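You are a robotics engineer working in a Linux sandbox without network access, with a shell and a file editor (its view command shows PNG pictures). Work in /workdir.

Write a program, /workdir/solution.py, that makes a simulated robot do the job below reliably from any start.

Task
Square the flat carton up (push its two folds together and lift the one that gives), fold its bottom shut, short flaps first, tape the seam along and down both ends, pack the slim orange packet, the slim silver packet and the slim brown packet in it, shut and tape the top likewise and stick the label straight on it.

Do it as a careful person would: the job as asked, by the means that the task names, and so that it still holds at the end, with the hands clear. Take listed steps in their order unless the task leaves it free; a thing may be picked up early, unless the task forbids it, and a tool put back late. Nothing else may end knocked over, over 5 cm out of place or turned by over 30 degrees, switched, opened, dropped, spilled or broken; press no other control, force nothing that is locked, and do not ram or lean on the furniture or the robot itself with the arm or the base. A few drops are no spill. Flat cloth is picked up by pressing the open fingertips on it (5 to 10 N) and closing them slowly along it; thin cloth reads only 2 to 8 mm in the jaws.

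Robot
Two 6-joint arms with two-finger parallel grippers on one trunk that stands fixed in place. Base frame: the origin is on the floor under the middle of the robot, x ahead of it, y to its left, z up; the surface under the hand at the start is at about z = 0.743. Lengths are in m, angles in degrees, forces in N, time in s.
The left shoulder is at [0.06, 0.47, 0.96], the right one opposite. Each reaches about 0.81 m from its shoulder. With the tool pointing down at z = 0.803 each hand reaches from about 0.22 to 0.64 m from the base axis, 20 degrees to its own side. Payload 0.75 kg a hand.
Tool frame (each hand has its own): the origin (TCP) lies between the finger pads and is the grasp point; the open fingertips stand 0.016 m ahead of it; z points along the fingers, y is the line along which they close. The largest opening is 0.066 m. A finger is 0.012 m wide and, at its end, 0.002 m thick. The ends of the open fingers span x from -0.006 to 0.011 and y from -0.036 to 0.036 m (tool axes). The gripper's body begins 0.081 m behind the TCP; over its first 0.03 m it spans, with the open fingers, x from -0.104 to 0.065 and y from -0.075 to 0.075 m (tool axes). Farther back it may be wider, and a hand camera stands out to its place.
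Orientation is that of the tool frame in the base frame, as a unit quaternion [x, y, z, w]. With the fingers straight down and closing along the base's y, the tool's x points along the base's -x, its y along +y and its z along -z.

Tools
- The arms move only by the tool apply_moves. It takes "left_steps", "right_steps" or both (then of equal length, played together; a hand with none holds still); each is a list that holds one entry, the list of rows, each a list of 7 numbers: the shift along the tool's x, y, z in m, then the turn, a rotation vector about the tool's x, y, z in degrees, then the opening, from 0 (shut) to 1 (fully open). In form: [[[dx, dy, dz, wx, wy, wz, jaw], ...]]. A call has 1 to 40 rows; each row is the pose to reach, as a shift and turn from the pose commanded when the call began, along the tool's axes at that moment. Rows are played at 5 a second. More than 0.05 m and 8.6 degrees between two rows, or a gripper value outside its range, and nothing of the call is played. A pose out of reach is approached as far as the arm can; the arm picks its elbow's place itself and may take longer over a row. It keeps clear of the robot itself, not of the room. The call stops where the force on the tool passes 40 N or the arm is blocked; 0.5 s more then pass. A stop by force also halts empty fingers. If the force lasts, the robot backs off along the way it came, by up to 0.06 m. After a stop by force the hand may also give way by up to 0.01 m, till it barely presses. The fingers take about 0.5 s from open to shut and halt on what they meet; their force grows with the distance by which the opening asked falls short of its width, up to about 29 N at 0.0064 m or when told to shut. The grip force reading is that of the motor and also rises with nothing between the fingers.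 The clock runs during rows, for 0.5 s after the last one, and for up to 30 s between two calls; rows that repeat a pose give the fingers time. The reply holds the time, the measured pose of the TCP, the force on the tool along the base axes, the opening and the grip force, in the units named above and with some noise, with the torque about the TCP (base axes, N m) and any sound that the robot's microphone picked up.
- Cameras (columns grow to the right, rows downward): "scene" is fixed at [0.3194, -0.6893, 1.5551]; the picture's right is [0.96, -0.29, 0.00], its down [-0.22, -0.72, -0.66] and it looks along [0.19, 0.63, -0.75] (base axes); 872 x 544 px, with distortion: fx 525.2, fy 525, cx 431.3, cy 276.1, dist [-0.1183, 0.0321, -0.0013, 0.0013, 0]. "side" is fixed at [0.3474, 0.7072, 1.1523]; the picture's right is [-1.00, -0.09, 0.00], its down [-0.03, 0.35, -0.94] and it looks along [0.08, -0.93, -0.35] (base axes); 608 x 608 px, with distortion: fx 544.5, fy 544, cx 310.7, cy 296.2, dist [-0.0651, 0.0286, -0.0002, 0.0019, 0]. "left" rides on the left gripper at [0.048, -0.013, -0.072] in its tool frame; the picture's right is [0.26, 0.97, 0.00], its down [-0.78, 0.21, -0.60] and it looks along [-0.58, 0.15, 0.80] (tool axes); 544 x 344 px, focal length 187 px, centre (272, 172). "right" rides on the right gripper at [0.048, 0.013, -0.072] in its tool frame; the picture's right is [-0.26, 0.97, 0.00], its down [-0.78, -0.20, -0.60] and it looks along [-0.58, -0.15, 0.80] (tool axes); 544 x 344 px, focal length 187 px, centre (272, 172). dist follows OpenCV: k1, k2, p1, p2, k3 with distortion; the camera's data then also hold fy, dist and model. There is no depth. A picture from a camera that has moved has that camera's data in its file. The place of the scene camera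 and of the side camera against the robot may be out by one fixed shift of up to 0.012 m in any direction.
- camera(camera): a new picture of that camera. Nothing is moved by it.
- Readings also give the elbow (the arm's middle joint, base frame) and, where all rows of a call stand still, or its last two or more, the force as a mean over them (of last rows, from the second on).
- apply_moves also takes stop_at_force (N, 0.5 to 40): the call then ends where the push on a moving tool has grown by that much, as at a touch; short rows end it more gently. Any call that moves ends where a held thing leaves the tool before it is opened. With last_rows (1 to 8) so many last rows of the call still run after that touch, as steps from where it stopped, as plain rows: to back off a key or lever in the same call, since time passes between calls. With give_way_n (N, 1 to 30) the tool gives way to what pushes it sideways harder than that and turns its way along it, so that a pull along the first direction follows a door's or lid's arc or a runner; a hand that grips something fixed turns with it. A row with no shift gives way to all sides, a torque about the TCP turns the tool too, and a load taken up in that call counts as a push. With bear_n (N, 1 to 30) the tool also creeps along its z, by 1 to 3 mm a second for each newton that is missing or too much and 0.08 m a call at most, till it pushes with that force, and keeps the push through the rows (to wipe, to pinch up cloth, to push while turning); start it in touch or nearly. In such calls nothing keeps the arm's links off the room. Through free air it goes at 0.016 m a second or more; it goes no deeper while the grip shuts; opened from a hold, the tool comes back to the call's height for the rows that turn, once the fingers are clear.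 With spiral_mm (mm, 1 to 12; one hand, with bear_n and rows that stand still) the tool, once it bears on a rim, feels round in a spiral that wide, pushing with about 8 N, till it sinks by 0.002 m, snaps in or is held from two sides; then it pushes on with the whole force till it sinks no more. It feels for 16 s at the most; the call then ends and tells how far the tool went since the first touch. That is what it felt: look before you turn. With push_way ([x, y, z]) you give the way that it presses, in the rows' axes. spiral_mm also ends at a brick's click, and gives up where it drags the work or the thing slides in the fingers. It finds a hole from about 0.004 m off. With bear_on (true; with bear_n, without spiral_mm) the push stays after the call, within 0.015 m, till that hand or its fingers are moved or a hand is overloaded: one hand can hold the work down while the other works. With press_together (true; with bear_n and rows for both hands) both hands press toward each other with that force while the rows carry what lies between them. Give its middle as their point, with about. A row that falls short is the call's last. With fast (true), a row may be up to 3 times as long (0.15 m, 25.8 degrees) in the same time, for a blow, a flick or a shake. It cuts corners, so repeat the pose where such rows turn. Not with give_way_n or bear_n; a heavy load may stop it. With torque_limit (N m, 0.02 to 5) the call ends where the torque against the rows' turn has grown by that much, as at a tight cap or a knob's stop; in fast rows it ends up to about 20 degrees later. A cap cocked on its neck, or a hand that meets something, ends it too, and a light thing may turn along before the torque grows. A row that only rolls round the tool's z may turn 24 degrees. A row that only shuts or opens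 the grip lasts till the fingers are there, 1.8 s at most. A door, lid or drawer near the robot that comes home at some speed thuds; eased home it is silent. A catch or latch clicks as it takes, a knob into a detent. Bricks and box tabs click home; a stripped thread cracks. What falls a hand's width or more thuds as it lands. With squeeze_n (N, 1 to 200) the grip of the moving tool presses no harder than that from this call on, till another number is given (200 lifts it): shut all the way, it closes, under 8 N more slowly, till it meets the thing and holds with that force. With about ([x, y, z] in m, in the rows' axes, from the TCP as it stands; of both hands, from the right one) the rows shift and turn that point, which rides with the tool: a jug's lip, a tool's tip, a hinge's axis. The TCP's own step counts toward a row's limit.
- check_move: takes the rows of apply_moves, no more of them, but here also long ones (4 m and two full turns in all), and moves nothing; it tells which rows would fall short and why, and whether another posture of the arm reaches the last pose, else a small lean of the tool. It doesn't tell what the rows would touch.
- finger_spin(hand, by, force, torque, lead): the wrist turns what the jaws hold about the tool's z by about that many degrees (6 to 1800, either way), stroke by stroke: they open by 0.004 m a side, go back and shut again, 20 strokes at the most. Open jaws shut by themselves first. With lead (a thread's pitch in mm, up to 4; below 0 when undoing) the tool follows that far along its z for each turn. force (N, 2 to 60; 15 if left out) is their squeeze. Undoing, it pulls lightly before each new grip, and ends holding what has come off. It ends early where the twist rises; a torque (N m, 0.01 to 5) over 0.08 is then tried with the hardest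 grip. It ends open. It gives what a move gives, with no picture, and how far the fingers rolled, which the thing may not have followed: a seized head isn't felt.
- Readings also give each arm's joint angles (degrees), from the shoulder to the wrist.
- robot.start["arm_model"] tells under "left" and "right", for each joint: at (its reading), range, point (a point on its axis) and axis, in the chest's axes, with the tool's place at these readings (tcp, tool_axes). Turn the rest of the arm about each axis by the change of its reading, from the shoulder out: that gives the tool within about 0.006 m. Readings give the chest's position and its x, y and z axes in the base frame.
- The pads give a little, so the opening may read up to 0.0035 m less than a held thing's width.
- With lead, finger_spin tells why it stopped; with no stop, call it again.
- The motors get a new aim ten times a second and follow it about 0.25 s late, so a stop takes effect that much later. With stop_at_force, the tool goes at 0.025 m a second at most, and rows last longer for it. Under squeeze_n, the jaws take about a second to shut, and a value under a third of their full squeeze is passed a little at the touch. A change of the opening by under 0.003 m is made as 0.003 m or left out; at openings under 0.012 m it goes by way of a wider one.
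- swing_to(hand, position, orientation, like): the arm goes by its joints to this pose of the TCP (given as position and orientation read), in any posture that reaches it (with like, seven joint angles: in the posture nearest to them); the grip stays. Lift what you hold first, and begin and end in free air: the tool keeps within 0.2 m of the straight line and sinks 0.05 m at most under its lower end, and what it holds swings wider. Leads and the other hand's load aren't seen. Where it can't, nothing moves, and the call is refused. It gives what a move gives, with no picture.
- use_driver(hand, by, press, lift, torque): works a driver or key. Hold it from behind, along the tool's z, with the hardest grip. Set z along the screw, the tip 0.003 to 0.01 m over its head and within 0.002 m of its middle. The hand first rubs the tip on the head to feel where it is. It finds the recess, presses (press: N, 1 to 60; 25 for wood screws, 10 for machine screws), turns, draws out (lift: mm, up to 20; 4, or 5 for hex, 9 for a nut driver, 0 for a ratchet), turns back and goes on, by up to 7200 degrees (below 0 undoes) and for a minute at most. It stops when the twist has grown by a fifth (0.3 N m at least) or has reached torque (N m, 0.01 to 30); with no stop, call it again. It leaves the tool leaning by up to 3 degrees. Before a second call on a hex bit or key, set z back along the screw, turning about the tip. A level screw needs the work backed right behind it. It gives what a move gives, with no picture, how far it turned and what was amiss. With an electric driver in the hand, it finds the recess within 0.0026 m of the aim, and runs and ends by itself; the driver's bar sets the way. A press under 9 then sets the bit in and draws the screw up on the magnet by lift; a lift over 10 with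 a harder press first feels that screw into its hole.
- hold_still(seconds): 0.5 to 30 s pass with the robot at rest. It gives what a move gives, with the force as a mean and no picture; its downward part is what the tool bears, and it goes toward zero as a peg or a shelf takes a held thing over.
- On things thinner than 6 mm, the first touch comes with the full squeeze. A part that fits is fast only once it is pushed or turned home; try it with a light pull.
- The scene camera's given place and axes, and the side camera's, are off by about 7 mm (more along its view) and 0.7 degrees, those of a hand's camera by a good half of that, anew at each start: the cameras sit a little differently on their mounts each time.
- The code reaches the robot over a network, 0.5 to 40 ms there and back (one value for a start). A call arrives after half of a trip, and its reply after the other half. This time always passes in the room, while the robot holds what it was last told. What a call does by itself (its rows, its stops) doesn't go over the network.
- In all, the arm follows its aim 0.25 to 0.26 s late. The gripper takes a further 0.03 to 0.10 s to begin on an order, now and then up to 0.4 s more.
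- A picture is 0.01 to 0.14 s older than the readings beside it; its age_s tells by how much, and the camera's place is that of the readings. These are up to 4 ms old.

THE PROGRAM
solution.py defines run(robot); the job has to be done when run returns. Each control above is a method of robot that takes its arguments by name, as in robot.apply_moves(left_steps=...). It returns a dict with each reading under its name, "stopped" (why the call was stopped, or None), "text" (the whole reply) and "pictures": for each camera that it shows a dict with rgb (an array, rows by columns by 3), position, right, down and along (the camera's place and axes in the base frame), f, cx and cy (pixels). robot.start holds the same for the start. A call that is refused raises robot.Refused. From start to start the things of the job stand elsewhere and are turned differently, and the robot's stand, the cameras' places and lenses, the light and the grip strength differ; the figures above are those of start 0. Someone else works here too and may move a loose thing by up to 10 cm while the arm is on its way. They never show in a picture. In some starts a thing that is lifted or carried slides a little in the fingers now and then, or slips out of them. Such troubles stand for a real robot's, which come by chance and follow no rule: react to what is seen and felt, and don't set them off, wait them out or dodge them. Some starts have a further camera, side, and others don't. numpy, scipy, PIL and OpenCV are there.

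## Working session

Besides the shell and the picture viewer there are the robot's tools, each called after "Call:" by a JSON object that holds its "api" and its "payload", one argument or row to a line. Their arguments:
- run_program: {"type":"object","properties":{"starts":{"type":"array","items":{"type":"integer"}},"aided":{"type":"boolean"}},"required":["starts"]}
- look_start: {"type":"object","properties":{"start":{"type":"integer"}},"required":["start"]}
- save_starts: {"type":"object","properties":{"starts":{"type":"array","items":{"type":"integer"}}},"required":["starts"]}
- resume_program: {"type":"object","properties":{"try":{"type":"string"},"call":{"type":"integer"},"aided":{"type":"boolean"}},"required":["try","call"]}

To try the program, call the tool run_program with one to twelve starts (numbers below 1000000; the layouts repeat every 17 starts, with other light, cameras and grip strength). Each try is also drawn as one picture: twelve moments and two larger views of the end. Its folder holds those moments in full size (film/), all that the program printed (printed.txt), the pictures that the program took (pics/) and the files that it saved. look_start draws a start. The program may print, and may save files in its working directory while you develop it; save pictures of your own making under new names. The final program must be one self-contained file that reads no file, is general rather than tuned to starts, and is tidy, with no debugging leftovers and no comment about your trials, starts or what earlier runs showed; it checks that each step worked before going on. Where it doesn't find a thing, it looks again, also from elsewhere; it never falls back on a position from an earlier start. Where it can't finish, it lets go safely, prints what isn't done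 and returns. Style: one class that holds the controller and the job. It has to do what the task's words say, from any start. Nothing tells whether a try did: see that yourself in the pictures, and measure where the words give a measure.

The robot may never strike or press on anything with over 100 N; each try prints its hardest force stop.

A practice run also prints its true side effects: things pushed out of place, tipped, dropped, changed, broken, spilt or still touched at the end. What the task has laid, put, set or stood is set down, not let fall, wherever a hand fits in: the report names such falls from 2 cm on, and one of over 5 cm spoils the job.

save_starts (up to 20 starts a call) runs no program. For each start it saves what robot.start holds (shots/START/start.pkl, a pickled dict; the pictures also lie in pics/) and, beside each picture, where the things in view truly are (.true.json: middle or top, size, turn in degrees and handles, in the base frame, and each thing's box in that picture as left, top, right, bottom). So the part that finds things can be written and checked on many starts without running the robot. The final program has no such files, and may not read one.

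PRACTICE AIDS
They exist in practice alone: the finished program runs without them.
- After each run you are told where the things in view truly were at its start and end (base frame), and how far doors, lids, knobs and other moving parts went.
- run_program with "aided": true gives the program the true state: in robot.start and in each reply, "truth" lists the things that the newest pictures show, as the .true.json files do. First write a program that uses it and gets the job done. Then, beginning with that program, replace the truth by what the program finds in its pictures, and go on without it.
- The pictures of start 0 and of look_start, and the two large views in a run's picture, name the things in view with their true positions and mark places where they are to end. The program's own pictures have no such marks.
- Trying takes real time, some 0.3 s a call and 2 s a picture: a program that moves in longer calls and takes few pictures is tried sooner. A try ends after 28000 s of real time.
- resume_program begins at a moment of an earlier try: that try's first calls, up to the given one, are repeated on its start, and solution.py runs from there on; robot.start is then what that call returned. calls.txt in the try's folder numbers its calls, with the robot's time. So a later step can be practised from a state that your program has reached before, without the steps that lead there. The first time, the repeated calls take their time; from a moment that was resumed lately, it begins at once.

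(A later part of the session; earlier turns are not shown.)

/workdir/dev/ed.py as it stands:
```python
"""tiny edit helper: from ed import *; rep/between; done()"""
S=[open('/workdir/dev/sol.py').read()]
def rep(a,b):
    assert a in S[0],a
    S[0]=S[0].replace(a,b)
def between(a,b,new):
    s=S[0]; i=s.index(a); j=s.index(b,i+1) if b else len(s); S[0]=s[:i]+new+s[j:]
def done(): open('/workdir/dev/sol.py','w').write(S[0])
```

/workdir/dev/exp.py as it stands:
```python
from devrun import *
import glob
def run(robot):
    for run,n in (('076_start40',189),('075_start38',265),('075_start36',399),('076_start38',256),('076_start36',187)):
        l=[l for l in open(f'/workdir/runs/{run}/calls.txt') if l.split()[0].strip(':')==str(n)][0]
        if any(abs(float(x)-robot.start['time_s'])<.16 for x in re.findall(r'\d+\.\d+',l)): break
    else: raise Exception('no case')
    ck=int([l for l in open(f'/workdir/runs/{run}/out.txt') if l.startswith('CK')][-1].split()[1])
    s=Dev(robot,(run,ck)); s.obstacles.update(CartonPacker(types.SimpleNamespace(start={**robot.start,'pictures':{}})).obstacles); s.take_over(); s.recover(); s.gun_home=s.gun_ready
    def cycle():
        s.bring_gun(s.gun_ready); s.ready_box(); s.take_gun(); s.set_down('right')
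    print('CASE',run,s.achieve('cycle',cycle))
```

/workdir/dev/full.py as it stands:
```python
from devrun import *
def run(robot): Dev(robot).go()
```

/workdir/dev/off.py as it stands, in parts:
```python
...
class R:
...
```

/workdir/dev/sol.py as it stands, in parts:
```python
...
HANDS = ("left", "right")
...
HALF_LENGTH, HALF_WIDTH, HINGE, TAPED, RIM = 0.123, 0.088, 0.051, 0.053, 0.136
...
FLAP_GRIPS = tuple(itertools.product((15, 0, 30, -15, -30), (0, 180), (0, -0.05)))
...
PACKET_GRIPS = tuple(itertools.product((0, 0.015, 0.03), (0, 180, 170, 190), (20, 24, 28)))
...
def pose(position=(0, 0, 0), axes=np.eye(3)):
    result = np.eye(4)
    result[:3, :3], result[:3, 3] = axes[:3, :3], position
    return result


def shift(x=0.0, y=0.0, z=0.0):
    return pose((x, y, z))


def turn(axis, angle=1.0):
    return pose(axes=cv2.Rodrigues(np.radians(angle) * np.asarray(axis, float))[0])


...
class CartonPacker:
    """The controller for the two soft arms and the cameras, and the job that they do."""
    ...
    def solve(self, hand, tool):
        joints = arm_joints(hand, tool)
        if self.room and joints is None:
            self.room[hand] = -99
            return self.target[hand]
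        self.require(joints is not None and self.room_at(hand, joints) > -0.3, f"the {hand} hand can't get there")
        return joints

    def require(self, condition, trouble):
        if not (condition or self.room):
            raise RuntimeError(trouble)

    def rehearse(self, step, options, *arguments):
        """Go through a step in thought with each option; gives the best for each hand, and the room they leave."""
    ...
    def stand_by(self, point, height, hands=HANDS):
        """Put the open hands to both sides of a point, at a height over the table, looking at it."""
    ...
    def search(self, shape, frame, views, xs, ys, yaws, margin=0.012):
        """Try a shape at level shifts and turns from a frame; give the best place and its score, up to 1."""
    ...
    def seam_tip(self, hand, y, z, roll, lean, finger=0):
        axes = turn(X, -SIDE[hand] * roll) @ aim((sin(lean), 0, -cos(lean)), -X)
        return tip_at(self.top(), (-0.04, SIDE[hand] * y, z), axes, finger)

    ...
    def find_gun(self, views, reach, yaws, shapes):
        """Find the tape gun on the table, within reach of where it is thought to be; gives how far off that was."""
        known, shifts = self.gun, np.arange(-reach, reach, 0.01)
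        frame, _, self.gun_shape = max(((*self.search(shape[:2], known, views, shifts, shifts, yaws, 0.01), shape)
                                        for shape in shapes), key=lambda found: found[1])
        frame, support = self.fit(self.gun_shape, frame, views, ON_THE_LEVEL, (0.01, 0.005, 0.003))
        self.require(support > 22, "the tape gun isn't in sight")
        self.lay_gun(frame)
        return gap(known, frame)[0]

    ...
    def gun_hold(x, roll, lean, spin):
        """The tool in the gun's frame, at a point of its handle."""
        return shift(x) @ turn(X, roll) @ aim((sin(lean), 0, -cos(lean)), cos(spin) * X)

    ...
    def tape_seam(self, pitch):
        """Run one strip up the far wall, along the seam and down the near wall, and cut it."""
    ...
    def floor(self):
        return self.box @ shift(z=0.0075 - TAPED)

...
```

View /workdir/v/m.png

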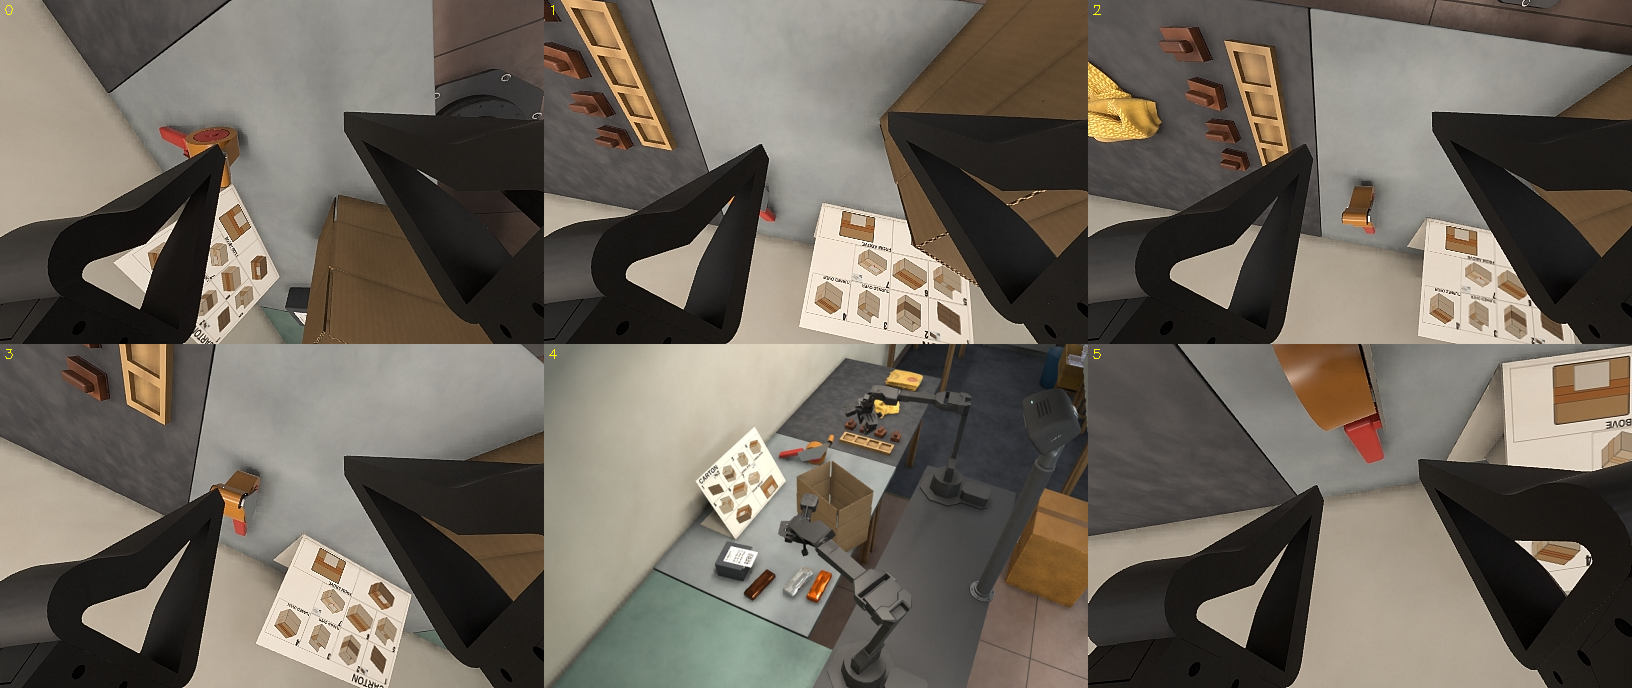

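```bash
cd /workdir/dev; cat > e1.py <<'EOF'
from ed import *
rep('''        frame, _, self.gun_shape = max(((*self.search(shape[:2], known, views, shifts, shifts, yaws, 0.01), shape)
                                        for shape in shapes), key=lambda found: found[1])
''','''        frame, score, self.gun_shape = max(((*self.search(shape[:2], known, views, shifts, shifts, yaws, 0.01), shape)
                                            for shape in shapes), key=lambda found: found[1])
''')
rep('''self.require(support > 22, "the tape gun isn't in sight")''','''self.require(score > 0.06 and support > 22, "the tape gun isn't in sight")''')
done()
EOF
./py e1.py; cp sol.py sol_080.py; cp full.py exp.py; sed -n 1,60p sol.py; sed -n 724,927p sol.py
```

```text
"""Set up a flat carton, tape its bottom, pack it, tape its top and label it.

Lengths are in m, angles in degrees, forces in N; poses are 4 x 4 matrices in the base frame.
"""
import copy
import itertools

import cv2
import numpy as np
from scipy.optimize import least_squares
from scipy.spatial.transform import Rotation

HANDS = ("left", "right")
SIDE = {"left": 1, "right": -1}
X, Y, Z = np.eye(3)

# The arms: link lengths, joint limits, and how their soft joints yield.
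UPPER_ARM, FOREARM, HAND_LENGTH, ELBOW_CROOK = 0.3059, 0.300, 0.1998, 11.23
JOINT_MIN = np.array([-174, -103, 24, -174, 4, -174])
JOINT_MAX = np.array([174, 69.5, 177, 174, 125, 174])
JOINT_SPARE = np.array([3, 3, 14, 20, 11, 10])
JOINT_SENSE = {"left": np.array([-1, 1, 1, -1, 1, -1]), "right": np.ones(6)}
SHOULDER = {hand: np.array([0.06, 0.47 * SIDE[hand], 0.96]) for hand in HANDS}
FRICTION_LAG = np.array([0.2, 0.68, 0.47, 0.24, 0.18, 0.35])
YIELD_PER_NM = np.array([0.68, 0.28, 0.38, 0.72, 0.15, 4.5])
SAG_PER_LEVER = np.array([[0, 0, 0, 0], [3.3, 1.7, 1.0, 0.2], [0, 1.7, 0.7, 0],
                          [0, 0, 2.5, 1.3], [0, 0, 1.6, 0.6], [0, 0, 0, -0.8]])
FINGERTIP = np.array([0.003, 0, 0.016])
OPENING = 0.066
HAND_BODY = np.array([*itertools.product((-0.03, 0.03), (-0.075, -0.03, 0.03, 0.075), (-0.081, -0.11)),
                      *itertools.product((-0.11, -0.07, 0.066), (-0.021, 0.021), (-0.09, -0.125)),
                      *itertools.product((-0.035, 0.035), (-0.035, 0.035), (-0.16, -0.23)),
                      *((0, side * y, z) for side in (-1, 1) for y, z in ((0.055, -0.02), (0.073, -0.05)))])

# The carton, from its middle: outer half length and width, flap hinge, shut face, end of the open flaps.
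HALF_LENGTH, HALF_WIDTH, HINGE, TAPED, RIM = 0.123, 0.088, 0.051, 0.053, 0.136
BOARD_TINT = np.array([0.23, 0.33])
GLARE = {"orange": 0.4, "brown": 0.2, "silver": 0.8, "white": 1, "pale": 0.5}
ON_THE_LEVEL = (30, 30, 0, 0, 0, 10)
LEANS = (10, 15, 5, 20, 0, -10, -20, 25, 30, 35, 40, 45)
FLAP_GRIPS = tuple(itertools.product((15, 0, 30, -15, -30), (0, 180), (0, -0.05)))
SIDE_GRIPS = tuple(itertools.product((12, 17, 22), (10, 20, 30, 40), (0, 25, -25)))
GUN_GRIPS = tuple(itertools.product((0, -0.065), (0, 20, -20), (0, 15, 30, -15, -30, 50), (180, 0)))
PACKET_GRIPS = tuple(itertools.product((0, 0.015, 0.03), (0, 180, 170, 190), (20, 24, 28)))
LOOKOUTS = {"left": ((0.3, 0.23, 0), (0.36, 0.35, 0.03), (0.44, 0.24, 0.08)),
            "right": ((0.4, -0.3, 0.04), (0.36, -0.5, 0.05), (0.46, -0.45, 0.09))}
NEARBY = np.arange(-0.13, 0.131, 0.01)


# ---------------------------------------------------------------- geometry

def sin(angle):
    return np.sin(np.radians(angle))


def cos(angle):
    return np.cos(np.radians(angle))


def unit(vectors):
    def adjust(self, flat, views):
        """Fit the errors of the arms and cameras, and the flat carton's pose, to pictures of that carton."""
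        moved = np.zeros(6)
        unknowns = [(moved, (30, 30, 30, 0, 0, 10))]
        unknowns += [(self.zero_error[hand], (1.5, 1, 1, 4, 3, 4)) for hand in HANDS]
        unknowns += [(error, (4, 4, 6, 0.4, 0.4, 0.4) if name in HANDS else (9, 9, 12, 0.7, 0.7, 0.7))
                     for name, error in self.mount_error.items()]
        ends = np.cumsum([len(spread) for _, spread in unknowns])

        def residuals(trial):
            for (values, spread), part in zip(unknowns, np.split(trial, ends[:-1])):
                values[:] = part * spread
            return np.hstack([misfit(view, self.eye(view), flat @ nudge(moved), match)
                              for view, match in zip(views, matches)] + [trial / 4] * 36)

        solution = np.zeros(ends[-1])
        for reach in (0.06, 0.04, 0.02, 0.01, 0.004):
            matches = [edge_matches(view, self.eye(view), FLAT_FLAPS, flat @ nudge(moved), reach) for view in views]
            solution = least_squares(residuals, solution, loss="cauchy", f_scale=150 * reach, max_nfev=12).x
            left_over = np.abs(residuals(solution)[:-36 * ends[-1]])
        return flat @ nudge(moved), np.mean(left_over < 1)

    # ------------------------------------------------------------ the flat carton

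    def survey_poses(self, hand, middle):
        """Ten unlike postures from which a hand's camera sees a point of the table."""
        options = []
        for *offset, roll in itertools.product((-0.17, -0.07, 0.03), (-0.1, 0.04, 0.18, 0.3), (0.17, 0.29),
                                               range(0, 360, 30)):
            offset = np.multiply(offset, (1, SIDE[hand], 1))
            tool = pose(middle + offset, aim(-offset, X) @ turn(Z, roll) @ turn(Y, 10))
            joints = arm_joints(hand, tool)
            if joints is not None and tool[0, 3] > 0.26 and tool[1, 3] * SIDE[hand] > -0.15 \
                    and np.all(np.abs(joints - (30, 10, 100, 0, 65, 0)) < (60, 55, 55, 125, 45, 140)):
                options.append(joints)
        chosen, weights = [self.target[hand]], (2, 2, 2, 1, 2, 0.7)
        for _ in range(10):
            chosen.append(max(options, key=lambda q: np.linalg.norm((q - chosen) * weights, axis=1).min()))
        route = [chosen.pop(0)]
        while chosen:
            route.append(chosen.pop(np.abs(route[-1] - chosen).max(axis=1).argmin()))
        return [tool_pose(hand, joints) for joints in route[1:]]

    def park(self, y):
        self.jaw = {hand: 1.0 for hand in HANDS}
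        self.travel(**{hand: pose((0.26, y * SIDE[hand], 1.0), aim(-Z, -X)) for hand in HANDS})

    def sight_flat(self):
        """The flat carton's rough frame, and the fixed cameras' views of it with the arms drawn in and spread."""
        def sighting(cast):
            return self.search(FLAT_SHEET, pose((0.43, 0, 0.74), turn(Z, -85)),
                               [{**view, "tint": view["tint"] + cast} for view in views["scene"]],
                               np.arange(-0.2, 0.2, 0.012), np.arange(-0.35, 0.35, 0.012), range(-50, 51, 5))

        views = {name: [] for name in self.fixed_cameras}
        for y in (0.18, 0.67):
            self.park(y)
            for name in views:
                views[name] += self.look(name)
        flat, score = max(map(sighting, (0, -0.07, 0.07)), key=lambda found: found[1])
        self.require(score > 0.3, "the flat carton isn't in sight")
        for name in views:
            self.balance(views[name], flat)
        return self.fit(FLAT_FLAPS, flat, views["scene"], ON_THE_LEVEL)[0], sum(views.values(), [])

    def survey(self):
        """Look at the flat carton from many postures, to learn its place and the robot's own errors."""
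        before, views = self.sight_flat()
        self.anchor()
        self.table = before[2, 3]
        for hand in HANDS:
            round_trip = []
            for tool in self.survey_poses(hand, at(before, 0.085 * X)):
                self.travel(**{hand: tool})
                self.wait(0.5)
                round_trip += self.look(hand)
            self.balance(round_trip, before)
            views += round_trip
            self.park(0.4)
        after, more = self.sight_flat()
        self.flat, agreement = self.adjust(before, views + more)
        self.table = self.flat[2, 3]
        x, y = np.clip(at(self.flat, 0.085 * X)[:2], (0.41, -0.17), (0.425, -0.08))
        self.spot = pose((x, -0.08, self.table), turn(Z, -25))
        self.clearing = pose((x, y - 0.01, self.table), turn(Z, -4))
        self.require(gap(before, after)[0] < 0.008 and agreement > 0.7, "the pictures of the carton disagree")

    def find_lying(self, skews):
        """Find the lying carton again, and which of these angles its walls have; gives how far it moved."""
        if self.room:
            return 0.0
        views, known = self.look(*HANDS, "scene"), self.flat
        tries = [(*self.search(lying_tube(skew), known, views, NEARBY, NEARBY, range(-24, 25, 6)), skew)
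                 for skew in skews]
        frame, score, skew = max(tries, key=lambda found: found[1])
        self.require(score > 0.15, "the carton isn't in sight")
        if skew < 10:
            self.flat, self.skew = self.fit(FLAT_FLAPS, frame, views, ON_THE_LEVEL)[0], skew
        else:
            tries = [(*self.fit(lying_tube(near), frame, views, ON_THE_LEVEL), near)
                     for near in range(skew - 9, skew + 10, 3)]
            self.flat, _, self.skew = max(tries, key=lambda found: found[1])
        return gap(known, self.flat)[0]

    def check_lying(self):
        self.rise(0.2)
        self.stand_by(at(self.flat, (0.06, 0, 0.03)), 0.25)
        self.find_lying([2, 20, 35, 50, 65, 80, 95])
        return self.skew

    def fold_tip(self, x, z, lean, back, finger=0):
        """A fingertip in the lying carton's cross-section; the hand leans along x, and back to the robot."""
        return tip_at(self.flat, (x, -0.025, z), turn(X, back) @ aim((-sin(lean), 0, -cos(lean)), -Y), finger)

    def draw_near(self, leans):
        """Press both hands' fingertips on the flat carton and slide it to the middle of the table."""
        middle = pose((0.42, 0, self.table), turn(Z, -75))

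        def hands(shares, z):
            tools = {hand: [] for hand in HANDS}
            for share, (hand, x) in itertools.product(shares, (("left", -0.03), ("right", 0.18))):
                point = at(blend(self.flat, middle, share), (x, -0.08, z))
                ahead, lean = unit((point - SHOULDER[hand]) * (1, 1, 0)), np.interp(share, (0, 1), (leans[hand], 10))
                tools[hand].append(tip_at(np.eye(4), point, aim(sin(lean) * ahead - cos(lean) * Z, -ahead)))
            return tools

        self.jaw = {hand: 0.0 for hand in HANDS}
        self.travel(**{hand: tools[0] for hand, tools in hands([0], 0.09).items()})
        self.require(self.find_lying([2]) < 0.03, "the carton was moved")
        self.move(**hands([0], 0.008))
        self.press(left=-6 * Z, right=-6 * Z)
        self.move(speed=0.06, **hands(np.linspace(0, 1, 12), 0.008))
        self.press(left=0 * Z, right=0 * Z)
        self.flat = middle

    def open_up(self, back):
        """Push the two folds together and lift the one that gives."""
        height = (0.0095, 0.008, 0.011, 0.007)[self.tries % 4]

        def hands(out, *angles, up=0.0):
            return {"left": [self.fold_tip(-0.121 - out, 0.0015 + up, -30, back["left"])] * len(angles),
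                    "right": [self.fold_tip(0.121 + out + 0.17 * cos(angle),
                                            height + up - angle / 10000 + 0.17 * sin(angle),
                                            18 + angle / 5, back["right"], -1) for angle in angles]}

        def squeeze(newtons):
            return {"left": newtons * (self.flat[:3, 0] - 0.15 * Z), "right": -newtons * self.flat[:3, 0]}

        self.jaw = {"left": 0.0, "right": 1.0}
        self.travel(**{hand: tools[0] for hand, tools in hands(0.01, 0, up=0.085).items()})
        self.require(self.find_lying([2]) < 0.012, "the carton was moved")
        self.move(**hands(0.01, 0))
        self.move(**hands(0.001, 0))
        self.settle(*HANDS)
        self.press(**squeeze(15))
        self.push = squeeze(20)
        self.move(speed=0.02, **hands(0, 3, 6, 9))
        self.push = squeeze(8)
        self.move(speed=0.04, **hands(0, 15, 20, 25, 30))
        wall = self.tip("right", -1) - self.tip("left") - 0.242 * self.flat[:3, 0]
        self.push = squeeze(4)
        if 0.15 < np.linalg.norm(wall) < 0.185 and wall[2] > 0.04:
            self.move(speed=0.06, **hands(0, *range(35, 81, 5)))
            self.wait(3)
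            self.push = squeeze(1)
            self.move(speed=0.06, **hands(0, 70, 60, 50, 40, 30))
        self.push = squeeze(0)
        self.move(**{hand: pose(0.03 * Z - 0.015 * SIDE[hand] * self.flat[:3, 0]) @ self.goal(hand) for hand in HANDS})

    def square_up(self, back):
        """Bend the walls well past square and hold them there, so that they spring back to square."""
        slide, along = 0.05, self.flat[:3, 0]

        def left(x, z, lean=30):
            return self.fold_tip(x - 0.122, z, -lean, back["left"])

        def hook(x, angle):
            return self.fold_tip(x + 0.123 + 0.156 * cos(angle), 0.003 + 0.156 * sin(angle), 22, back["right"], -1)

        def top(angle):
            return self.fold_tip(slide + 0.06 + 0.173 * cos(angle), 0.003 + 0.173 * sin(angle), 13, back["right"], 1)

        start = min(self.skew - 8, 75)
        self.jaw = {"left": 0.0, "right": 1.0}
        self.travel(left=left(-0.02, 0.1), right=shift(z=0.06) @ hook(0.03, start))
        self.require(self.find_lying([self.skew]) < 0.015, "the carton was moved")
        self.move(left=left(-0.008, 0.002), right=hook(0.018, start))
        self.push = {"left": 3 * along, "right": -3 * along}
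        shares = np.linspace(0, 1, 8)
        self.move(speed=0.06, left=[left(slide * share, 0.002, 30 + 5 * share) for share in shares],
                  right=[hook(slide * share, start + (84 - start) * share) for share in shares])
        self.move(right=top(84))
        self.press(left=0 * Z, right=-4 * along - 12 * Z)
        self.travel(left=left(slide - 0.03, 0.08, 35))
        self.stand_by(self.flat[:3, 3] + 0.08 * Y, 0.22, ["left"])
        self.move(speed=0.06, right=[top(angle) for angle in range(90, 136, 5)])
        self.wait(9)
        self.push["right"] = -4 * Z
        self.move(speed=0.06, right=[top(angle) for angle in range(130, 84, -5)])
        self.push["right"] = 0 * Z
        self.move(speed=0.06, right=pose(0.05 * along + 0.04 * Z) @ self.goal("right"))

    # ------------------------------------------------------------ moving the box
```

Call:
{"api": "look_start", "payload": {
  "start": 14
}}

```text
time_s: 0.0
left_position: [0.292, 0.4142, 1.038]
left_orientation: [0.0, 1.0, 0.003, -0.009]
left_wrist_force: [-0.2, 0.2, 0.5]
left_ft_torque: [0.0, 0.01, -0.03]
left_gripper_width: 0.066
left_gripper_force: 0.0
left_joint angles: [13.6, -21.9, 0.0, 116.3, 0.0, 86.7, 13.5]
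left_elbow: [0.005, 0.4829, 1.2612]
right_position: [0.2821, 0.0441, 0.9353]
right_orientation: [-0.004, 1.0, -0.011, -0.005]
right_wrist_force: [-0.6, 0.6, -0.5]
right_ft_torque: [0.01, -0.01, -0.02]
right_gripper_width: 0.066
right_gripper_force: 0.1
right_joint angles: [66.6, 49.2, 0.0, 36.2, 0.1, 96.1, 66.1]
right_elbow: [0.1658, -0.2259, 1.1109]
chest position: [-0.0001, 0.0002, 0.96]
chest axes: [[1.0, 0.0, 0.0], [0.0, 1.0, 0.0], [0.0, 0.0, 1.0]]
pictures: runs/081_start14/pics/000_scene.png, runs/081_start14/pics/000_right.png, runs/081_start14/pics/000_left.png, runs/081_start14/pics/000_side.png
```

View /workdir/runs/081_start14/pics/000_scene.png

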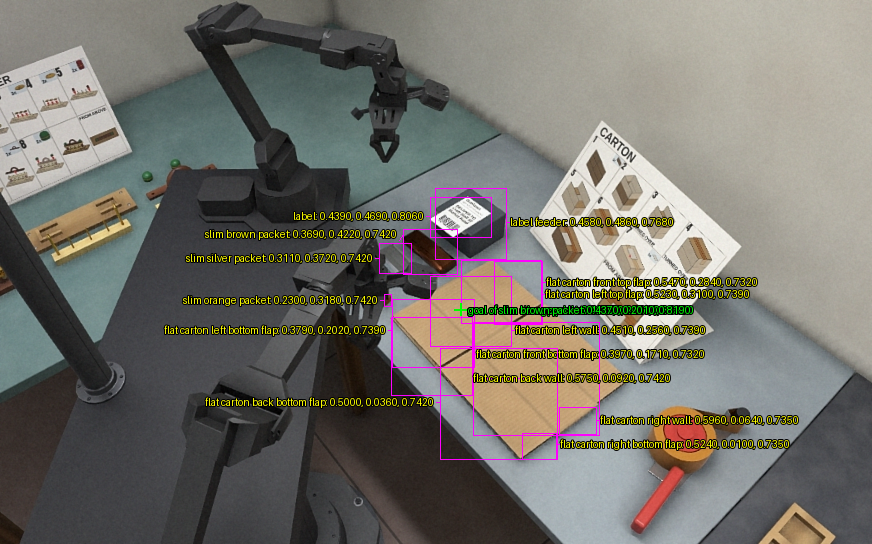

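```bash
cd /workdir/dev; sed -n 960,1120p sol.py; sed -n 1298,1446p sol.py
```

```text
    def view_box(self, hands=HANDS):
        """Step back and find the box."""
        height = self.box[2, 3] - self.table + RIM + 0.05
        self.rise(height, hands)
        self.stand_by(self.box[:3, 3], height, hands)
        self.find_box()

    def ready_box(self):
        """Have the box where both hands can work on it."""
        self.view_box()
        if self.flaps_up and (np.linalg.norm((self.box - self.spot)[:2, 3]) > 0.018 or gap(self.box, self.spot)[1] > 5):
            self.perform(self.place_box, FLAP_GRIPS)
            self.view_box()

    def turn_over(self, grips):
        """Press the box between the open hands, slide it to the clearing and set it down on its taped bottom.

        A grip is a hand's tilt last and first, and its spin on the wall. The fingertips carry only when nearly level.
        """
        frames = [self.box] + [self.clearing @ shift(z=height) @ turn(Y, -angle) for height, angle in
                               ((RIM, 0), (RIM + 0.07, 0), (RIM + 0.07, 90), (0.15, 180), (0.075, 180), (0.05, 180))]

        def clamp(stages, out, up=0.0):
            tools = {hand: [] for hand in HANDS}
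            for stage, (hand, (last, first, spin)) in itertools.product(stages, grips.items()):
                leg = min(int(stage), len(frames) - 2)
                frame = shift(z=up) @ blend(frames[leg], frames[leg + 1], stage - leg)
                tilt = np.interp(stage, range(len(frames)), (first, 10, 0, 0, 0, -last, -last - 12))
                axes = turn(Y, spin) @ aim((0, -SIDE[hand] * cos(tilt), -sin(tilt)), Z)
                tools[hand].append(tip_at(frame, SIDE[hand] * (HALF_WIDTH + out) * Y, axes))
            return tools

        self.jaw = {hand: 1.0 for hand in HANDS}
        self.travel(**{hand: tools[0] for hand, tools in clamp([0], 0.05, 0.07).items()})
        self.require(self.find_box() < 0.018, "the box was moved")
        self.move(**clamp([0], 0.02))
        self.move(speed=0.05, **clamp([0], 0))
        for stage, frame in enumerate(frames):
            self.push = {hand: -SIDE[hand] * 13 * frame[:3, 1] + Z for hand in HANDS}
            self.move(**clamp(np.linspace(stage - 1, stage, 9) if stage else [0] * 7, 0))
            span = np.linalg.norm(self.tip("left") - self.tip("right"))
            self.require(span > 2 * HALF_WIDTH - 0.015, "the box slipped from the hands")
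        self.press(left=0 * Z, right=0 * Z)
        self.box, self.flaps_up = self.clearing @ shift(z=TAPED), 4
        self.move(**clamp([len(frames) - 1], 0.03, 0.01))

    def lead_by_flap(self, frames, find, grip):
        """Pinch a long flap with the right hand, lead the carton through some frames and let it go."""
        lean, spin, along = grip["right"]

        def pinch(frame, out):
            return frame @ pose((along, 0.0015 - HALF_WIDTH, RIM - 0.012 + out),
                                aim((sin(lean), 0, -cos(lean)), X) @ turn(Z, spin))

        self.jaw["right"] = 0.7
        self.travel(right=shift(z=0.04) @ pinch(frames[0], 0.04))
        self.require(find() < 0.015, "the carton was moved")
        self.move(right=[pinch(frames[0], 0.04), pinch(frames[0], 0)])
        self.grip("right", 0, 20)
        self.move(right=[pinch(frame, 0) for frame in frames])
        self.box = frames[-1]
        self.grip("right", 0.045)
        self.move(right=pinch(self.box, 0.06))

    def to_spot(self, frame):
        there = pose((*self.spot[:2, 3], frame[2, 3]), self.spot)
        return [frame, *(shift(z=0.002) @ blend(frame, there, share) for share in np.linspace(0, 1, 16)), there]

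    def stand_up(self, grip):
        """Tip the lying carton onto its far end and slide it round to the work spot, bottom up."""
        lying = self.flat @ pose((HALF_WIDTH * cos(self.skew), 0, HALF_WIDTH), aim(-Y, -X))
        standing = pose((self.spot[0, 3], min(lying[1, 3], -0.12), self.table + RIM), turn(Z, 40))
        frames = [blend(lying, standing, share) for share in np.linspace(0, 1, 15)]
        for frame in frames:
            frame[2, 3] = self.table + np.abs(frame[2, :3]) @ (HALF_LENGTH, HALF_WIDTH, RIM) + 0.008
        frames[:2] = [lying @ shift(0, -HALF_WIDTH, RIM) @ turn(X, 10) @ shift(0, HALF_WIDTH, -RIM)]
        self.lead_by_flap(frames + self.to_spot(standing), lambda: self.find_lying([self.skew]), grip)

    def place_box(self, grip):
        self.lead_by_flap(self.to_spot(self.box), self.find_box, grip)

    # ------------------------------------------------------------ the flaps

    def top(self):
        """The frame of the seam's middle."""
        return self.box @ shift(z=HINGE)

    def short_tip(self, hand, angle, extra, up=0.0, off=0.002):
        """Shut fingertips on a short flap: the left hand has the near one, the right hand the far one.

        They push off centre, the way that squares the carton up.
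        """
        end, stages = -SIDE[hand], (0, 45, 90, 120, 150)
        radii, leans, rolls = {"left": ((0.072, 0.063, 0.052, 0.045, 0.045), (30, 26, 18, 12, 5), (-15,) * 5),
                               "right": ((0.066, 0.059, 0.051, 0.045, 0.045), (-5, -5, 15, 18, 18),
                                         (30, 22, 19, 19, 19))}[hand]
        radius, lean, roll = (np.interp(angle, stages, values) for values in (radii, leans, rolls))
        if hand == "right":
            off += np.interp(angle, (0, 30 + extra), (0.011 + extra / 2000, 0.001))
            lean += 300 * up
        point = (end * (0.122 - radius * sin(angle) + off * cos(angle)),
                 end * np.interp(angle, (10, 70), (0.02, 0.013)), radius * cos(angle) + off * sin(angle) - 0.004 + up)
        return tip_at(self.top(), point, turn(X, roll) @ turn(Y, -lean - extra) @ aim(-Z, -end * Y))

    def fold_short_flaps(self, leans):
        """Bend both short flaps deep into the box and hold them, so that they spring back to level."""
        def bend(start, end, newtons):
            self.push = {hand: newtons * self.box[:3, :3] @ (SIDE[hand] * cos(end), 0, -sin(end)) for hand in HANDS}
            self.move(speed=0.08, **{hand: [self.short_tip(hand, angle, extra) for angle in np.linspace(start, end, 5)]
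                                     for hand in HANDS})

        extra = leans["right"]
        self.jaw = {hand: 0.0 for hand in HANDS}
        self.travel(**{hand: self.short_tip(hand, 0, extra, 0.05, 0.018) for hand in HANDS})
        self.require(self.find_box() < 0.015, "the box was moved")
        self.move(**{hand: self.short_tip(hand, 0, extra, off=0.016) for hand in HANDS})
        for angle in range(0, 150, 30):
            bend(angle, angle + 30, 4)
            self.require(self.lag() < 0.06, "the short flaps catch on the long ones")
        self.wait(10)
        bend(150, 110, 1)
        bend(110, 70, 0)
        self.move(**{hand: self.short_tip(hand, 45, extra, 0.075) for hand in HANDS})
        self.flaps_up = 2

    def seam_tip(self, hand, y, z, roll, lean, finger=0):
        axes = turn(X, -SIDE[hand] * roll) @ aim((sin(lean), 0, -cos(lean)), -X)
        return tip_at(self.top(), (-0.04, SIDE[hand] * y, z), axes, finger)

    def spread_long_flaps(self):
        """Bend the long flaps outward a little, out of the short ones' way."""
        def hands(*points):
            return {hand: [self.seam_tip(hand, y, z, 22, 15) for y, z in points] for hand in HANDS}

        self.jaw = {hand: 0.0 for hand in HANDS}
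        self.travel(**{hand: tools[0] for hand, tools in hands((0.06, 0.115)).items()})
        self.require(self.find_box() < 0.015, "the box was moved")
        self.move(**hands((0.06, 0.1), (0.06, 0.068), (0.105, 0.062)))
        self.wait(2)
        self.move(**hands((0.065, 0.068), (0.065, 0.115)))

    def fold_long_flaps(self, extra):
        """Fold both long flaps down; the left hand then opens over the seam and holds the two."""
        rolls, leans = {"left": (40, 15), "right": (50, 45)}, {"left": 35, "right": extra["right"]}

        def tool(hand, angle, radius=None, off=0.003):
            radius = radius or np.interp(angle, (45, 90), (0.068, 0.055))
            return self.seam_tip(hand, 0.087 - radius * sin(angle) + off * cos(angle),
                                 radius * cos(angle) + off * sin(angle), np.interp(angle, (0, 90), rolls[hand]),
                                 leans[hand])

        self.jaw = {hand: 0.0 for hand in HANDS}
        self.travel(**{hand: tool(hand, 0, 0.12, 0.05) for hand in HANDS})
        self.require(self.find_box() < 0.025, "the box was moved")
        self.move(**{hand: tool(hand, 0, off=0.02) for hand in HANDS})
        for end in range(15, 91, 15):
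            self.push = {hand: -4 * self.box[:3, :3] @ (0, SIDE[hand] * cos(end), sin(end)) for hand in HANDS}
            self.move(speed=0.08, **{hand: [tool(hand, angle) for angle in range(end - 15, end + 1, 5)]
                                     for hand in HANDS})
            self.require(self.lag() < 0.05, "the long flaps catch on the short ones")
        self.move(speed=0.04, left=self.seam_tip("left", 0.04, 0.003, 12, 35))
        return np.all(marks[:-1] | marks[1:])

    # ------------------------------------------------------------ the packets

    def find_packet(self, colour, views, reach, yaws):
        """Find a packet on the table, within reach of where it is thought to be; gives how far off that was."""
        feeder, half = self.obstacles["feeder"]
        self.overlook(at(feeder, block(*zip(-half, half))), views, colour)
        known = self.packet
        self.packet, score = self.pinpoint([(PACKET, colour)], known, views, reach, yaws)
        self.require(score * np.sqrt(len(views)) > 0.33, f"the {colour} packet isn't in sight")
        return gap(known, self.packet)[0]

    def pack(self, colour, side, option):
        """Take a packet by its sides and lay it lengthwise in the box, a little to one side of the middle."""
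        off_centre, spin, lean = option["left"]
        held = turn(Z, spin) @ shift(-off_centre)

        def grasp(frame, up, lean=lean):
            return tip_at(frame, (0, 0, 0.008 + up), aim((sin(lean), 0, -cos(lean)), -X))

        self.jaw["left"] = 1.0
        self.obstacles["box"] = (self.box, np.array([HALF_LENGTH, HALF_WIDTH, RIM]) + 0.015)
        self.travel(left=grasp(self.packet @ held, 0.2))
        self.move(left=grasp(self.packet @ held @ shift(-0.04), 0.1, 8))
        self.require(self.room or self.find_packet(colour, self.look("left"), 0.1, range(-16, 17, 8)) < 0.025,
                     f"the {colour} packet was moved")
        packet = self.packet @ held
        self.move(left=grasp(packet, 0.025))
        self.settle("left")
        self.move(speed=0.025, wary=True, left=grasp(packet, 0))
        self.grip("left", 0, 9)
        self.require(0.04 < self.width("left") < 0.06, f"the fingers missed the {colour} packet")
        self.lift("left", grasp(packet, 0.1), shift(min(0.0, 0.45 - packet[0, 3])) @ grasp(packet, 0.21))
        self.travel(speed=0.12, left=grasp(self.floor() @ shift(-0.1, 0.2), 0.245))
        del self.obstacles["box"]
        self.move(left=grasp(self.floor() @ shift(-0.065), 0.24))
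        self.find_box()
        bed = self.floor()
        self.move(left=[grasp(bed @ shift(-0.03), 0.18), grasp(bed @ shift(-0.013), 0.13)])
        self.move(speed=0.025, wary=True, left=[grasp(bed, 0.09), grasp(bed @ shift(y=0.005 * side), 0.035)])
        self.settle("left")
        self.move(speed=0.025, left=grasp(bed @ shift(y=0.005 * side), 0.009))
        self.require(self.width("left") > 0.04, f"the {colour} packet slipped from the fingers")
        self.grip("left", 0.058)
        self.move(left=[grasp(bed, 0.09), grasp(bed @ shift(-0.05), 0.2)])

    def rake(self, lean):
        """Draw a packet toward the robot with the open fingers, clear of the label feeder."""
        packet = self.packet @ turn(Z, 90)
        packet = packet @ turn(Z, 180 * (packet[0, 0] < 0))

        def tool(x, z):
            return tip_at(packet, (x, 0, z), aim((sin(lean["left"]), 0, -cos(lean["left"])), X))

        self.jaw["left"] = 1.0
        self.travel(left=tool(-0.02, 0.13))
        self.move(speed=0.06, left=[tool(0.03, 0.04), tool(0.042, 0.025), tool(0.042, 0.006), tool(-0.035, 0.006)])
        self.move(left=[tool(-0.025, 0.03), tool(-0.04, 0.13)])

    def sweep(self, way, grip):
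        """Slide the box sideways and back, to push off a packet that lies too near it for the hand."""
        self.lead_by_flap([self.box, *self.to_spot(self.box @ shift(y=way))], self.find_box, grip)

    def floor(self):
        return self.box @ shift(z=0.0075 - TAPED)

    def find_packed(self, colour):
        """Look into the box; gives whether the packet is in it."""
        self.view_box()
        views = self.look_from("right", at(self.box, (-0.01, -0.02, 0.17)), self.floor()[:3, 3])
        self.packet, score = self.pinpoint([(PACKET, "orange")], self.floor(), views, 0.066, range(-90, 90, 9))
        if colour != "orange":
            shade = "pale" if colour == "silver" else colour
            self.overlook(at(self.packet, PACKET), views, shade)
            self.packet, score = self.pinpoint([(PACKET, shade)], self.floor(), views, 0.066, range(-90, 90, 9))
        return score > 0.38

    def shove(self, side, spin):
        """Push the packet in the middle of the box squarely against a long wall, to make room for the next."""
        along, across, _ = at(inverse(self.box), self.packet[:3, 3])
        behind = np.clip(side * across - 0.032, -0.07, 0)

        def tool(x, y, z=0.012):
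            tip, body = (along + x, side * y, z), np.array([0.022 * cos(spin["right"]), 0, z + 0.115])
            return tip_at(self.floor(), tip, aim(tip - body, cos(spin["right"]) * X))

        self.jaw["right"] = 0.0
        self.travel(right=tool(0, behind, 0.22))
        self.move(right=tool(0, behind, 0.04))
        self.settle("right")
        self.move(speed=0.05, right=[tool(0, behind), tool(0, 0.018), tool(0, -0.005)])
        for x, depth in ((0.04, 0.024), (-0.04, 0.03), (0.04, 0.03)):
            self.move(speed=0.06, right=[tool(x, y) for y in (-0.005, depth, depth, -0.005)])
        self.move(right=[tool(0, 0, 0.04), tool(0, 0, 0.22)])

    # ------------------------------------------------------------ the label

    def find_label(self, views, reach):
        """Find the label on its feeder, within reach of where it is thought to be; gives how far off that was."""
        known = self.label
        frame, score = self.pinpoint([(LABEL, "white")], pose(known[:3, 3]), views, reach, range(-60, 61, 8))
        self.require(score > 0.3, "the label isn't in sight")
        self.label = frame
        self.obstacles["feeder"] = (frame @ shift(0.015, 0, -LABEL_HEIGHT / 2), np.array([0.072, 0.06, 0.04]))
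        return gap(known, frame)[0]

    def is_labelled(self):
        """Step back and see whether the label lies straight on the box."""
        self.view_box()
        label, score = self.pinpoint([(LABEL, "pale")], self.box @ LABEL_PLACE, self.look(*HANDS, "scene"), 0.04,
                                     range(-30, 31, 6))
        return score > 0.4 and gap(label, self.box)[1] < 8

    def label_tip(self, frame, x, z, tilt):
        return tip_at(frame, (x, 0, z), aim((cos(tilt), 0, -sin(tilt)), -Y))

    def dab(self, frame, x, y):
        """Press the shut right fingertips on a point."""
        def tool(z):
            return tip_at(frame, (x, y, z), turn(X, 25) @ aim(-Z, -Y))

        self.push["right"] = 0 * Z
        self.move(right=[shift(z=0.02) @ self.goal("right")] * 2)
        self.travel(right=tool(0.03))
        self.move(speed=0.06, right=tool(0))
        self.press(right=-5 * Z)

    def stick_label(self, tilt):
        """Peel the label off the feeder by its free end, lay it lengthwise on a top flap and press it down."""
        tilt, place = tilt["left"], self.box @ LABEL_PLACE
        self.jaw = {"left": 0.45, "right": 0.0}
        self.travel(left=self.label_tip(self.label, -0.09, 0.07, tilt + 15))
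        self.require(self.room or self.find_label(self.look("left", "scene"), 0.1) < 0.015, "the label was moved")
        self.move(left=self.label_tip(self.label, -0.075, 0, tilt))
        self.move(speed=0.05, left=self.label_tip(self.label, -0.04, 0, tilt))
        self.grip("left", 0)
        self.move(speed=0.05, left=[self.label_tip(self.label, -0.04, z, tilt - 5) for z in (0.015, 0.14)])
        self.travel(left=self.label_tip(place, -0.027, 0.1, tilt - 5))
        self.move(speed=0.05, left=[self.label_tip(place, x, z, tilt + more) for x, z, more in
                                    ((-0.027, 0.048, -5), (-0.032, 0.035, -4), (-0.037, 0.02, -2), (-0.04, 0.006, 2))])
        self.dab(place, 0.03, 0)
        self.jaw["left"] = 0.2
        self.move(left=[self.label_tip(place, -0.04, 0.012, tilt + 2)] * 2)
        self.move(speed=0.05, left=self.label_tip(place, -0.09, 0.015, tilt + 2))
        self.move(left=self.label_tip(place, -0.17, 0.07, tilt + 10))
        for x, y in ((0, 0), (-0.025, 0), (-0.047, 0.024), (-0.047, -0.024), (0.047, -0.024), (0.047, 0.024)):
            self.dab(place, x, y)
```

```bash
cd /workdir/dev; cat dry.py | cut -c1-260; cat full.py; cat > scan14.py <<'EOF'
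from off import *
p=CartonPacker(R(14)); p.table=.732; p.room=None
n=np.array([.759,.651])
def prep(B,h):
    p.box=B@shift(z=h); p.room=dict(left=1.,right=1.); p.target={k:np.array([50,14,85,0,82,50.]) for k in HANDS}
    p.stand_by(p.box[:3,3],h+RIM+.05); p.room=None
def R_(step,opts,*a):
    c,r=p.rehearse(step,opts,*a); return '%5.1f'%max(r,-9)
class W(CartonPacker):
    def tape(s,o):
        s.target['left']=s.solve('left',s.seam_tip('left',.035,.003,0,35,1)); s.hold=s.gun_hold(0,0,50,0); s.tape_seam(o)
p.__class__=W
print('x y yaw edge | short long tape lead | short long tape pack shove+ shove- label')
for x,y in eval(sys.argv[1]):
  for yaw in eval(sys.argv[2]):
    B=pose((x,y,p.table),turn(Z,yaw)); p.spot=B; out=[]
    for h in (RIM,TAPED):
        prep(B,h); out+=[R_(p.fold_short_flaps,(0,5,10,-5,15,20)),R_(p.fold_long_flaps,(0,10,-10,20,30)),R_(p.tape,(12,16,20,24))]
        if h==RIM: out+=[R_(p.place_box,FLAP_GRIPS),'|']
    p.packet=pose((.36,.33,p.table),turn(Z,-50)); p.label=pose((.439,.469,.806),turn(Z,40))
    out+=[R_(p.pack,PACKET_GRIPS[:12],'orange',1),R_(p.place_box,FLAP_GRIPS)]; p.packet=p.floor(); out+=[R_(p.shove,(0,180),1),R_(p.shove,(0,180),-1),R_(p.stick_label,(20,25,30))]
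    print(x,y,yaw,'%.3f |'%(n@(x,y)-.3075),*out,flush=True)
EOF
time ./py scan14.py "[(.42,-.08),(.45,.07),(.5,.01),(.55,-.05)]" "(-45,-35,-25,-15)"
```

```text
"""kinematic dry run of dev/exp.py on layouts: dry.py [layouts]"""
import sys,os,json,glob,re,pickle,traceback; sys.path.insert(0,'/workdir/dev')
from off import *
class Fake:
    class Refused(Exception): pass
    def __init__(s,start,state=None):
        s.layout=start%17; s.start=R(start%17).start; T=truth(start%17)
        s.q={h:np.delete(s.start[h+'_joint angles'],2) for h in HANDS}; s.cmd={h:tool_pose(h,s.q[h]) for h in HANDS}; s.jaw={h:1 for h in HANDS}; s.t=0
        for f in sorted(glob.glob('/workdir/runs/*/state_[67]?.pkl')):
            if int(f.split('start')[1].split('/')[0])%17==s.layout and int(f.split('/')[3][:3])>=37: T={**pickle.load(open(f,'rb'))['T'],**T}
        c=T['flat carton']['centre']; T.setdefault('red tape gun',dict(name='red tape gun',centre=[.52,c[1]-.43,c[2]+.027],yaw=10,size=[.307,.125,.058]))
        if state:
            d=pickle.load(open(state,'rb')); T=d['T']; s.cmd=dict(d['ordered']); s.q={h:arm_joints(h,s.cmd[h]) for h in HANDS}
        s.T=list(T.values()); s.pics=s.start['pictures']; s.start.update(s.reply()); s.start['pictures']=s.pics; s.warn=set(); s.near={}; s.trace=[]
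    def reply(s):
        r=dict(stopped=None,text='time_s',time_s=round(s.t,1),truth=s.T,pictures={})
        for h in HANDS:
            r[h+'_position']=s.cmd[h][:3,3].tolist(); r[h+'_orientation']=Rotation.from_matrix(s.cmd[h][:3,:3]).as_quat().tolist(); r[h+'_joint angles']=np.insert(s.q[h],2,0).tolist()
            r[h+'_wrist_force']=[0,0,0]; r[h+'_ft_torque']=[0,0,0]; r[h+'_gripper_width']=s.jaw[h]*0.066; r[h+'_gripper_force']=0
        return r
    def apply_moves(s,**kw):
        st=[f for f in traceback.extract_stack() if f.filename.endswith('sol.py') and f.name not in('play','call','move','travel','perform')]; where='/'.join(f'{f.name}:{f.lineno}' for f in st[-2:])
        A=dict(s.cmd); H=[h for h in HANDS if h+'_steps' in kw]; n=len(kw[H[0]+'_steps'][0]); assert n<=40
        for k in range(n):
            for h in H:
                r=kw[h+'_steps'][0][k]; T=A[h]@pose(r[:3],turn(r[3:6])); d,a=gap(s.cmd[h],T); s.cmd[h]=T
                if d>0.05 or a>8.6: raise s.Refused(f'row too long {d} {a}')
                q=arm_joints(h,T)
                if q is None: raise s.Refused('cmd out of reach')
                if np.abs(q-s.q[h]).max()>40: s.warn.add(f'{where} {h} jump')
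                s.q[h]=q; s.jaw[h]=r[6]
            for h in H: s.hits(h,where)
            s.trace.append((where,dict(s.q),dict(s.jaw)))
        s.t+=0.5+0.2*n; return s.reply()
    def swing_to(s,hand,position,orientation,like=None):
        s.cmd[hand]=pose(position,Rotation.from_quat(orientation).as_matrix()); s.q[hand]=arm_joints(hand,s.cmd[hand]); return s.reply()
    def hits(s,h,where):
        L=np.linspace; w=s.jaw[h]*.033; T=s.p.goal(h) if 0 else s.cmd[h]
        parts=dict(rail=block(L(-.03,.03,5),L(-.075,.075,9),(-.081,-.11)),dummy=block(L(-.11,-.06,4),L(-.021,.021,3),(-.095,-.13)),cam=block((.04,.066),L(-.021,.021,3),(-.075,-.105)),
            finger=np.vstack([L([0,k*(w+.006),0.004],[0,k*(w+.04),-.05],5) for k in(-1,1)]),wrist=block((-.04,0,.04),(-.04,0,.04),L(-.12,-.23,5)))
        obst={'plate':(shift(-.1,0,.415),np.array([.56,1.3,.83]))}
        for t in s.T:
            if t['name'] in('label','label feeder','red tape gun') or 'packet' in t['name']:
                if not any(k in where for k in {'label':('label',),'feeder':('label',),'gun':('gun','tape','lift','set_down','let_go'),'packet':('lift','rake','pack','label','shove')}[t['name'].split()[-1]]): obst[t['name'].split()[-1]]=(pose(t['centre'],turn(
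        if 'gun' in obst: G=obst['gun'][0]; obst['gun']=(G@shift(.036,.009),np.array([.1,.1,.058])); obst['handle']=(G@shift(-.087,-.018),np.array([.13,.02,.03]))
        O=s.cmd[HANDS[h=='left']]; obst.update(Orail=(O@shift(z=-.096),np.array([.06,.15,.03])),Odummy=(O@shift(-.07,0,-.112),np.array([.08,.042,.036])),Ocam=(O@shift(.045,0,-.09),np.array([.042,.042,.03])),Owrist=(O@shift(z=-.175),np.array([.08,.08,.13])),Ofi
        for n,P in parts.items():
            P=at(T,P)
            for o,(F,size) in obst.items():
                d=(np.abs(at(inverse(F),P))-size/2).max(1).min()
                k=f"{where.split(':')[0]} {h[0]} {n}-{o}"
                if d<(.004 if o[0]!='O' else -.006 if o=='Ofinger' else 0): s.near[k]=min(s.near.get(k,(9,'')),(round(d*1000),where.split('/')[0]))
    def hold_still(s,seconds): s.t+=seconds; return s.reply()
    def camera(s,camera): return dict(text='taken',stopped=None,pictures={camera:s.pics[camera]},truth=s.T)
if __name__=='__main__':
    src=open('/workdir/dev/full.py').read(); m=re.search(r"state=\('(\w+)',(\d+)\)",src)
    D='/tmp/dry/'+(sys.argv+['a'])[1]; os.system(f'rm -rf {D}; mkdir -p {D}'); os.chdir(D); out=sys.stdout; W={}; WH={}
    for start in [int(m.group(1).split('start')[1])] if m else map(int,sys.argv[1:] or range(17)):
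        sys.stdout=open('out.txt','w',buffering=1); g={}; exec(compile(src,'/workdir/dev/full.py','exec'),g); f=Fake(start,m and f'/workdir/runs/{m.group(1)}/state_{m.group(2)}.pkl')
        try: g['run'](f); res='ok'
        except RuntimeError as e: res=str(e)+str([f'{x.name}:{x.lineno}' for x in traceback.extract_tb(e.__traceback__) if x.filename.endswith('sol.py')][:3])
        for k,(d,w) in f.near.items(): W.setdefault(k,[]).append(f'{start}:{d}'); WH[k]=w
        L=[l.strip(' >\n') for l in open('out.txt') if l.startswith('  >') and ('room' not in l or os.environ.get('SHOW','zzz') in l or min(map(float,l.split()[-2:]))<float(os.environ.get('ROOM',.5)))]
        print(start,res,round(f.t),*L,*sorted(f.warn),sep=' | ',file=out,end='\n' if f.warn or L else '; ')
    print(file=out)
    for k in W: print(k,WH[k].split(':')[1],'-',*W[k][:8],file=out)
from devrun import *
def run(robot): Dev(robot).go()
x y yaw edge | short long tape lead | short long tape pack shove+ shove- label
0.42 -0.08 -45 -0.041 |   1.0   1.0  -9.0   1.0 |   1.0   0.2  -9.0   1.0   1.0   0.8   1.0   1.0
0.42 -0.08 -35 -0.041 |   1.0   1.0   1.0   1.0 |   1.0   1.0   1.0   1.0   1.0   1.0   1.0   0.9
0.42 -0.08 -25 -0.041 |   1.0   1.0   1.0   1.0 |   1.0   1.0   1.0   1.0   1.0   1.0   1.0   0.8
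0.42 -0.08 -15 -0.041 |   1.0   1.0   0.9   1.0 |   1.0   0.2   1.0   0.9   1.0   1.0   1.0   0.6
0.45 0.07 -45 0.080 |  -9.0   1.0  -9.0  -9.0 |  -9.0   0.3  -9.0   0.7  -9.0  -9.0  -9.0   0.4
0.45 0.07 -35 0.080 |  -9.0   1.0  -9.0  -9.0 |  -9.0   0.7  -9.0   0.7  -9.0  -9.0  -9.0   1.0
0.45 0.07 -25 0.080 |  -9.0   1.0  -9.0  -9.0 |  -9.0   0.4  -9.0   0.8  -0.1  -9.0  -9.0   1.0
0.45 0.07 -15 0.080 |  -9.0   1.0  -9.0  -9.0 |  -9.0   0.3  -9.0   1.0   1.0  -9.0  -9.0   0.2
0.5 0.01 -45 0.079 |  -9.0   1.0  -9.0  -9.0 |  -9.0   0.3  -9.0   1.0   0.3  -9.0  -9.0   0.4
0.5 0.01 -35 0.079 |  -9.0   1.0  -9.0  -9.0 |  -9.0   1.0  -9.0   1.0   0.7  -9.0  -9.0   1.0
0.5 0.01 -25 0.079 |  -9.0   1.0  -9.0  -9.0 |  -9.0   1.0  -9.0   1.0   1.0  -9.0  -9.0   1.0
0.5 0.01 -15 0.079 |  -9.0   1.0  -9.0   1.0 |  -9.0   0.9  -9.0   1.0   1.0  -9.0  -9.0   0.5
0.55 -0.05 -45 0.077 |  -9.0  -9.0  -9.0  -9.0 |  -9.0  -9.0  -9.0  -9.0   0.7  -9.0  -9.0   0.5
0.55 -0.05 -35 0.077 |  -9.0   1.0  -9.0  -9.0 |  -9.0   1.0  -9.0  -9.0   1.0  -9.0  -9.0   1.0
0.55 -0.05 -25 0.077 |  -9.0   1.0  -9.0   1.0 |  -9.0   1.0  -9.0  -9.0   1.0  -9.0  -9.0   1.0
0.55 -0.05 -15 0.077 |  -9.0   0.3  -9.0   1.0 |  -9.0   1.0  -9.0  -9.0   1.0  -9.0  -9.0  -0.1
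real	0m50.221s
user	0m50.130s
sys	0m0.064s
```

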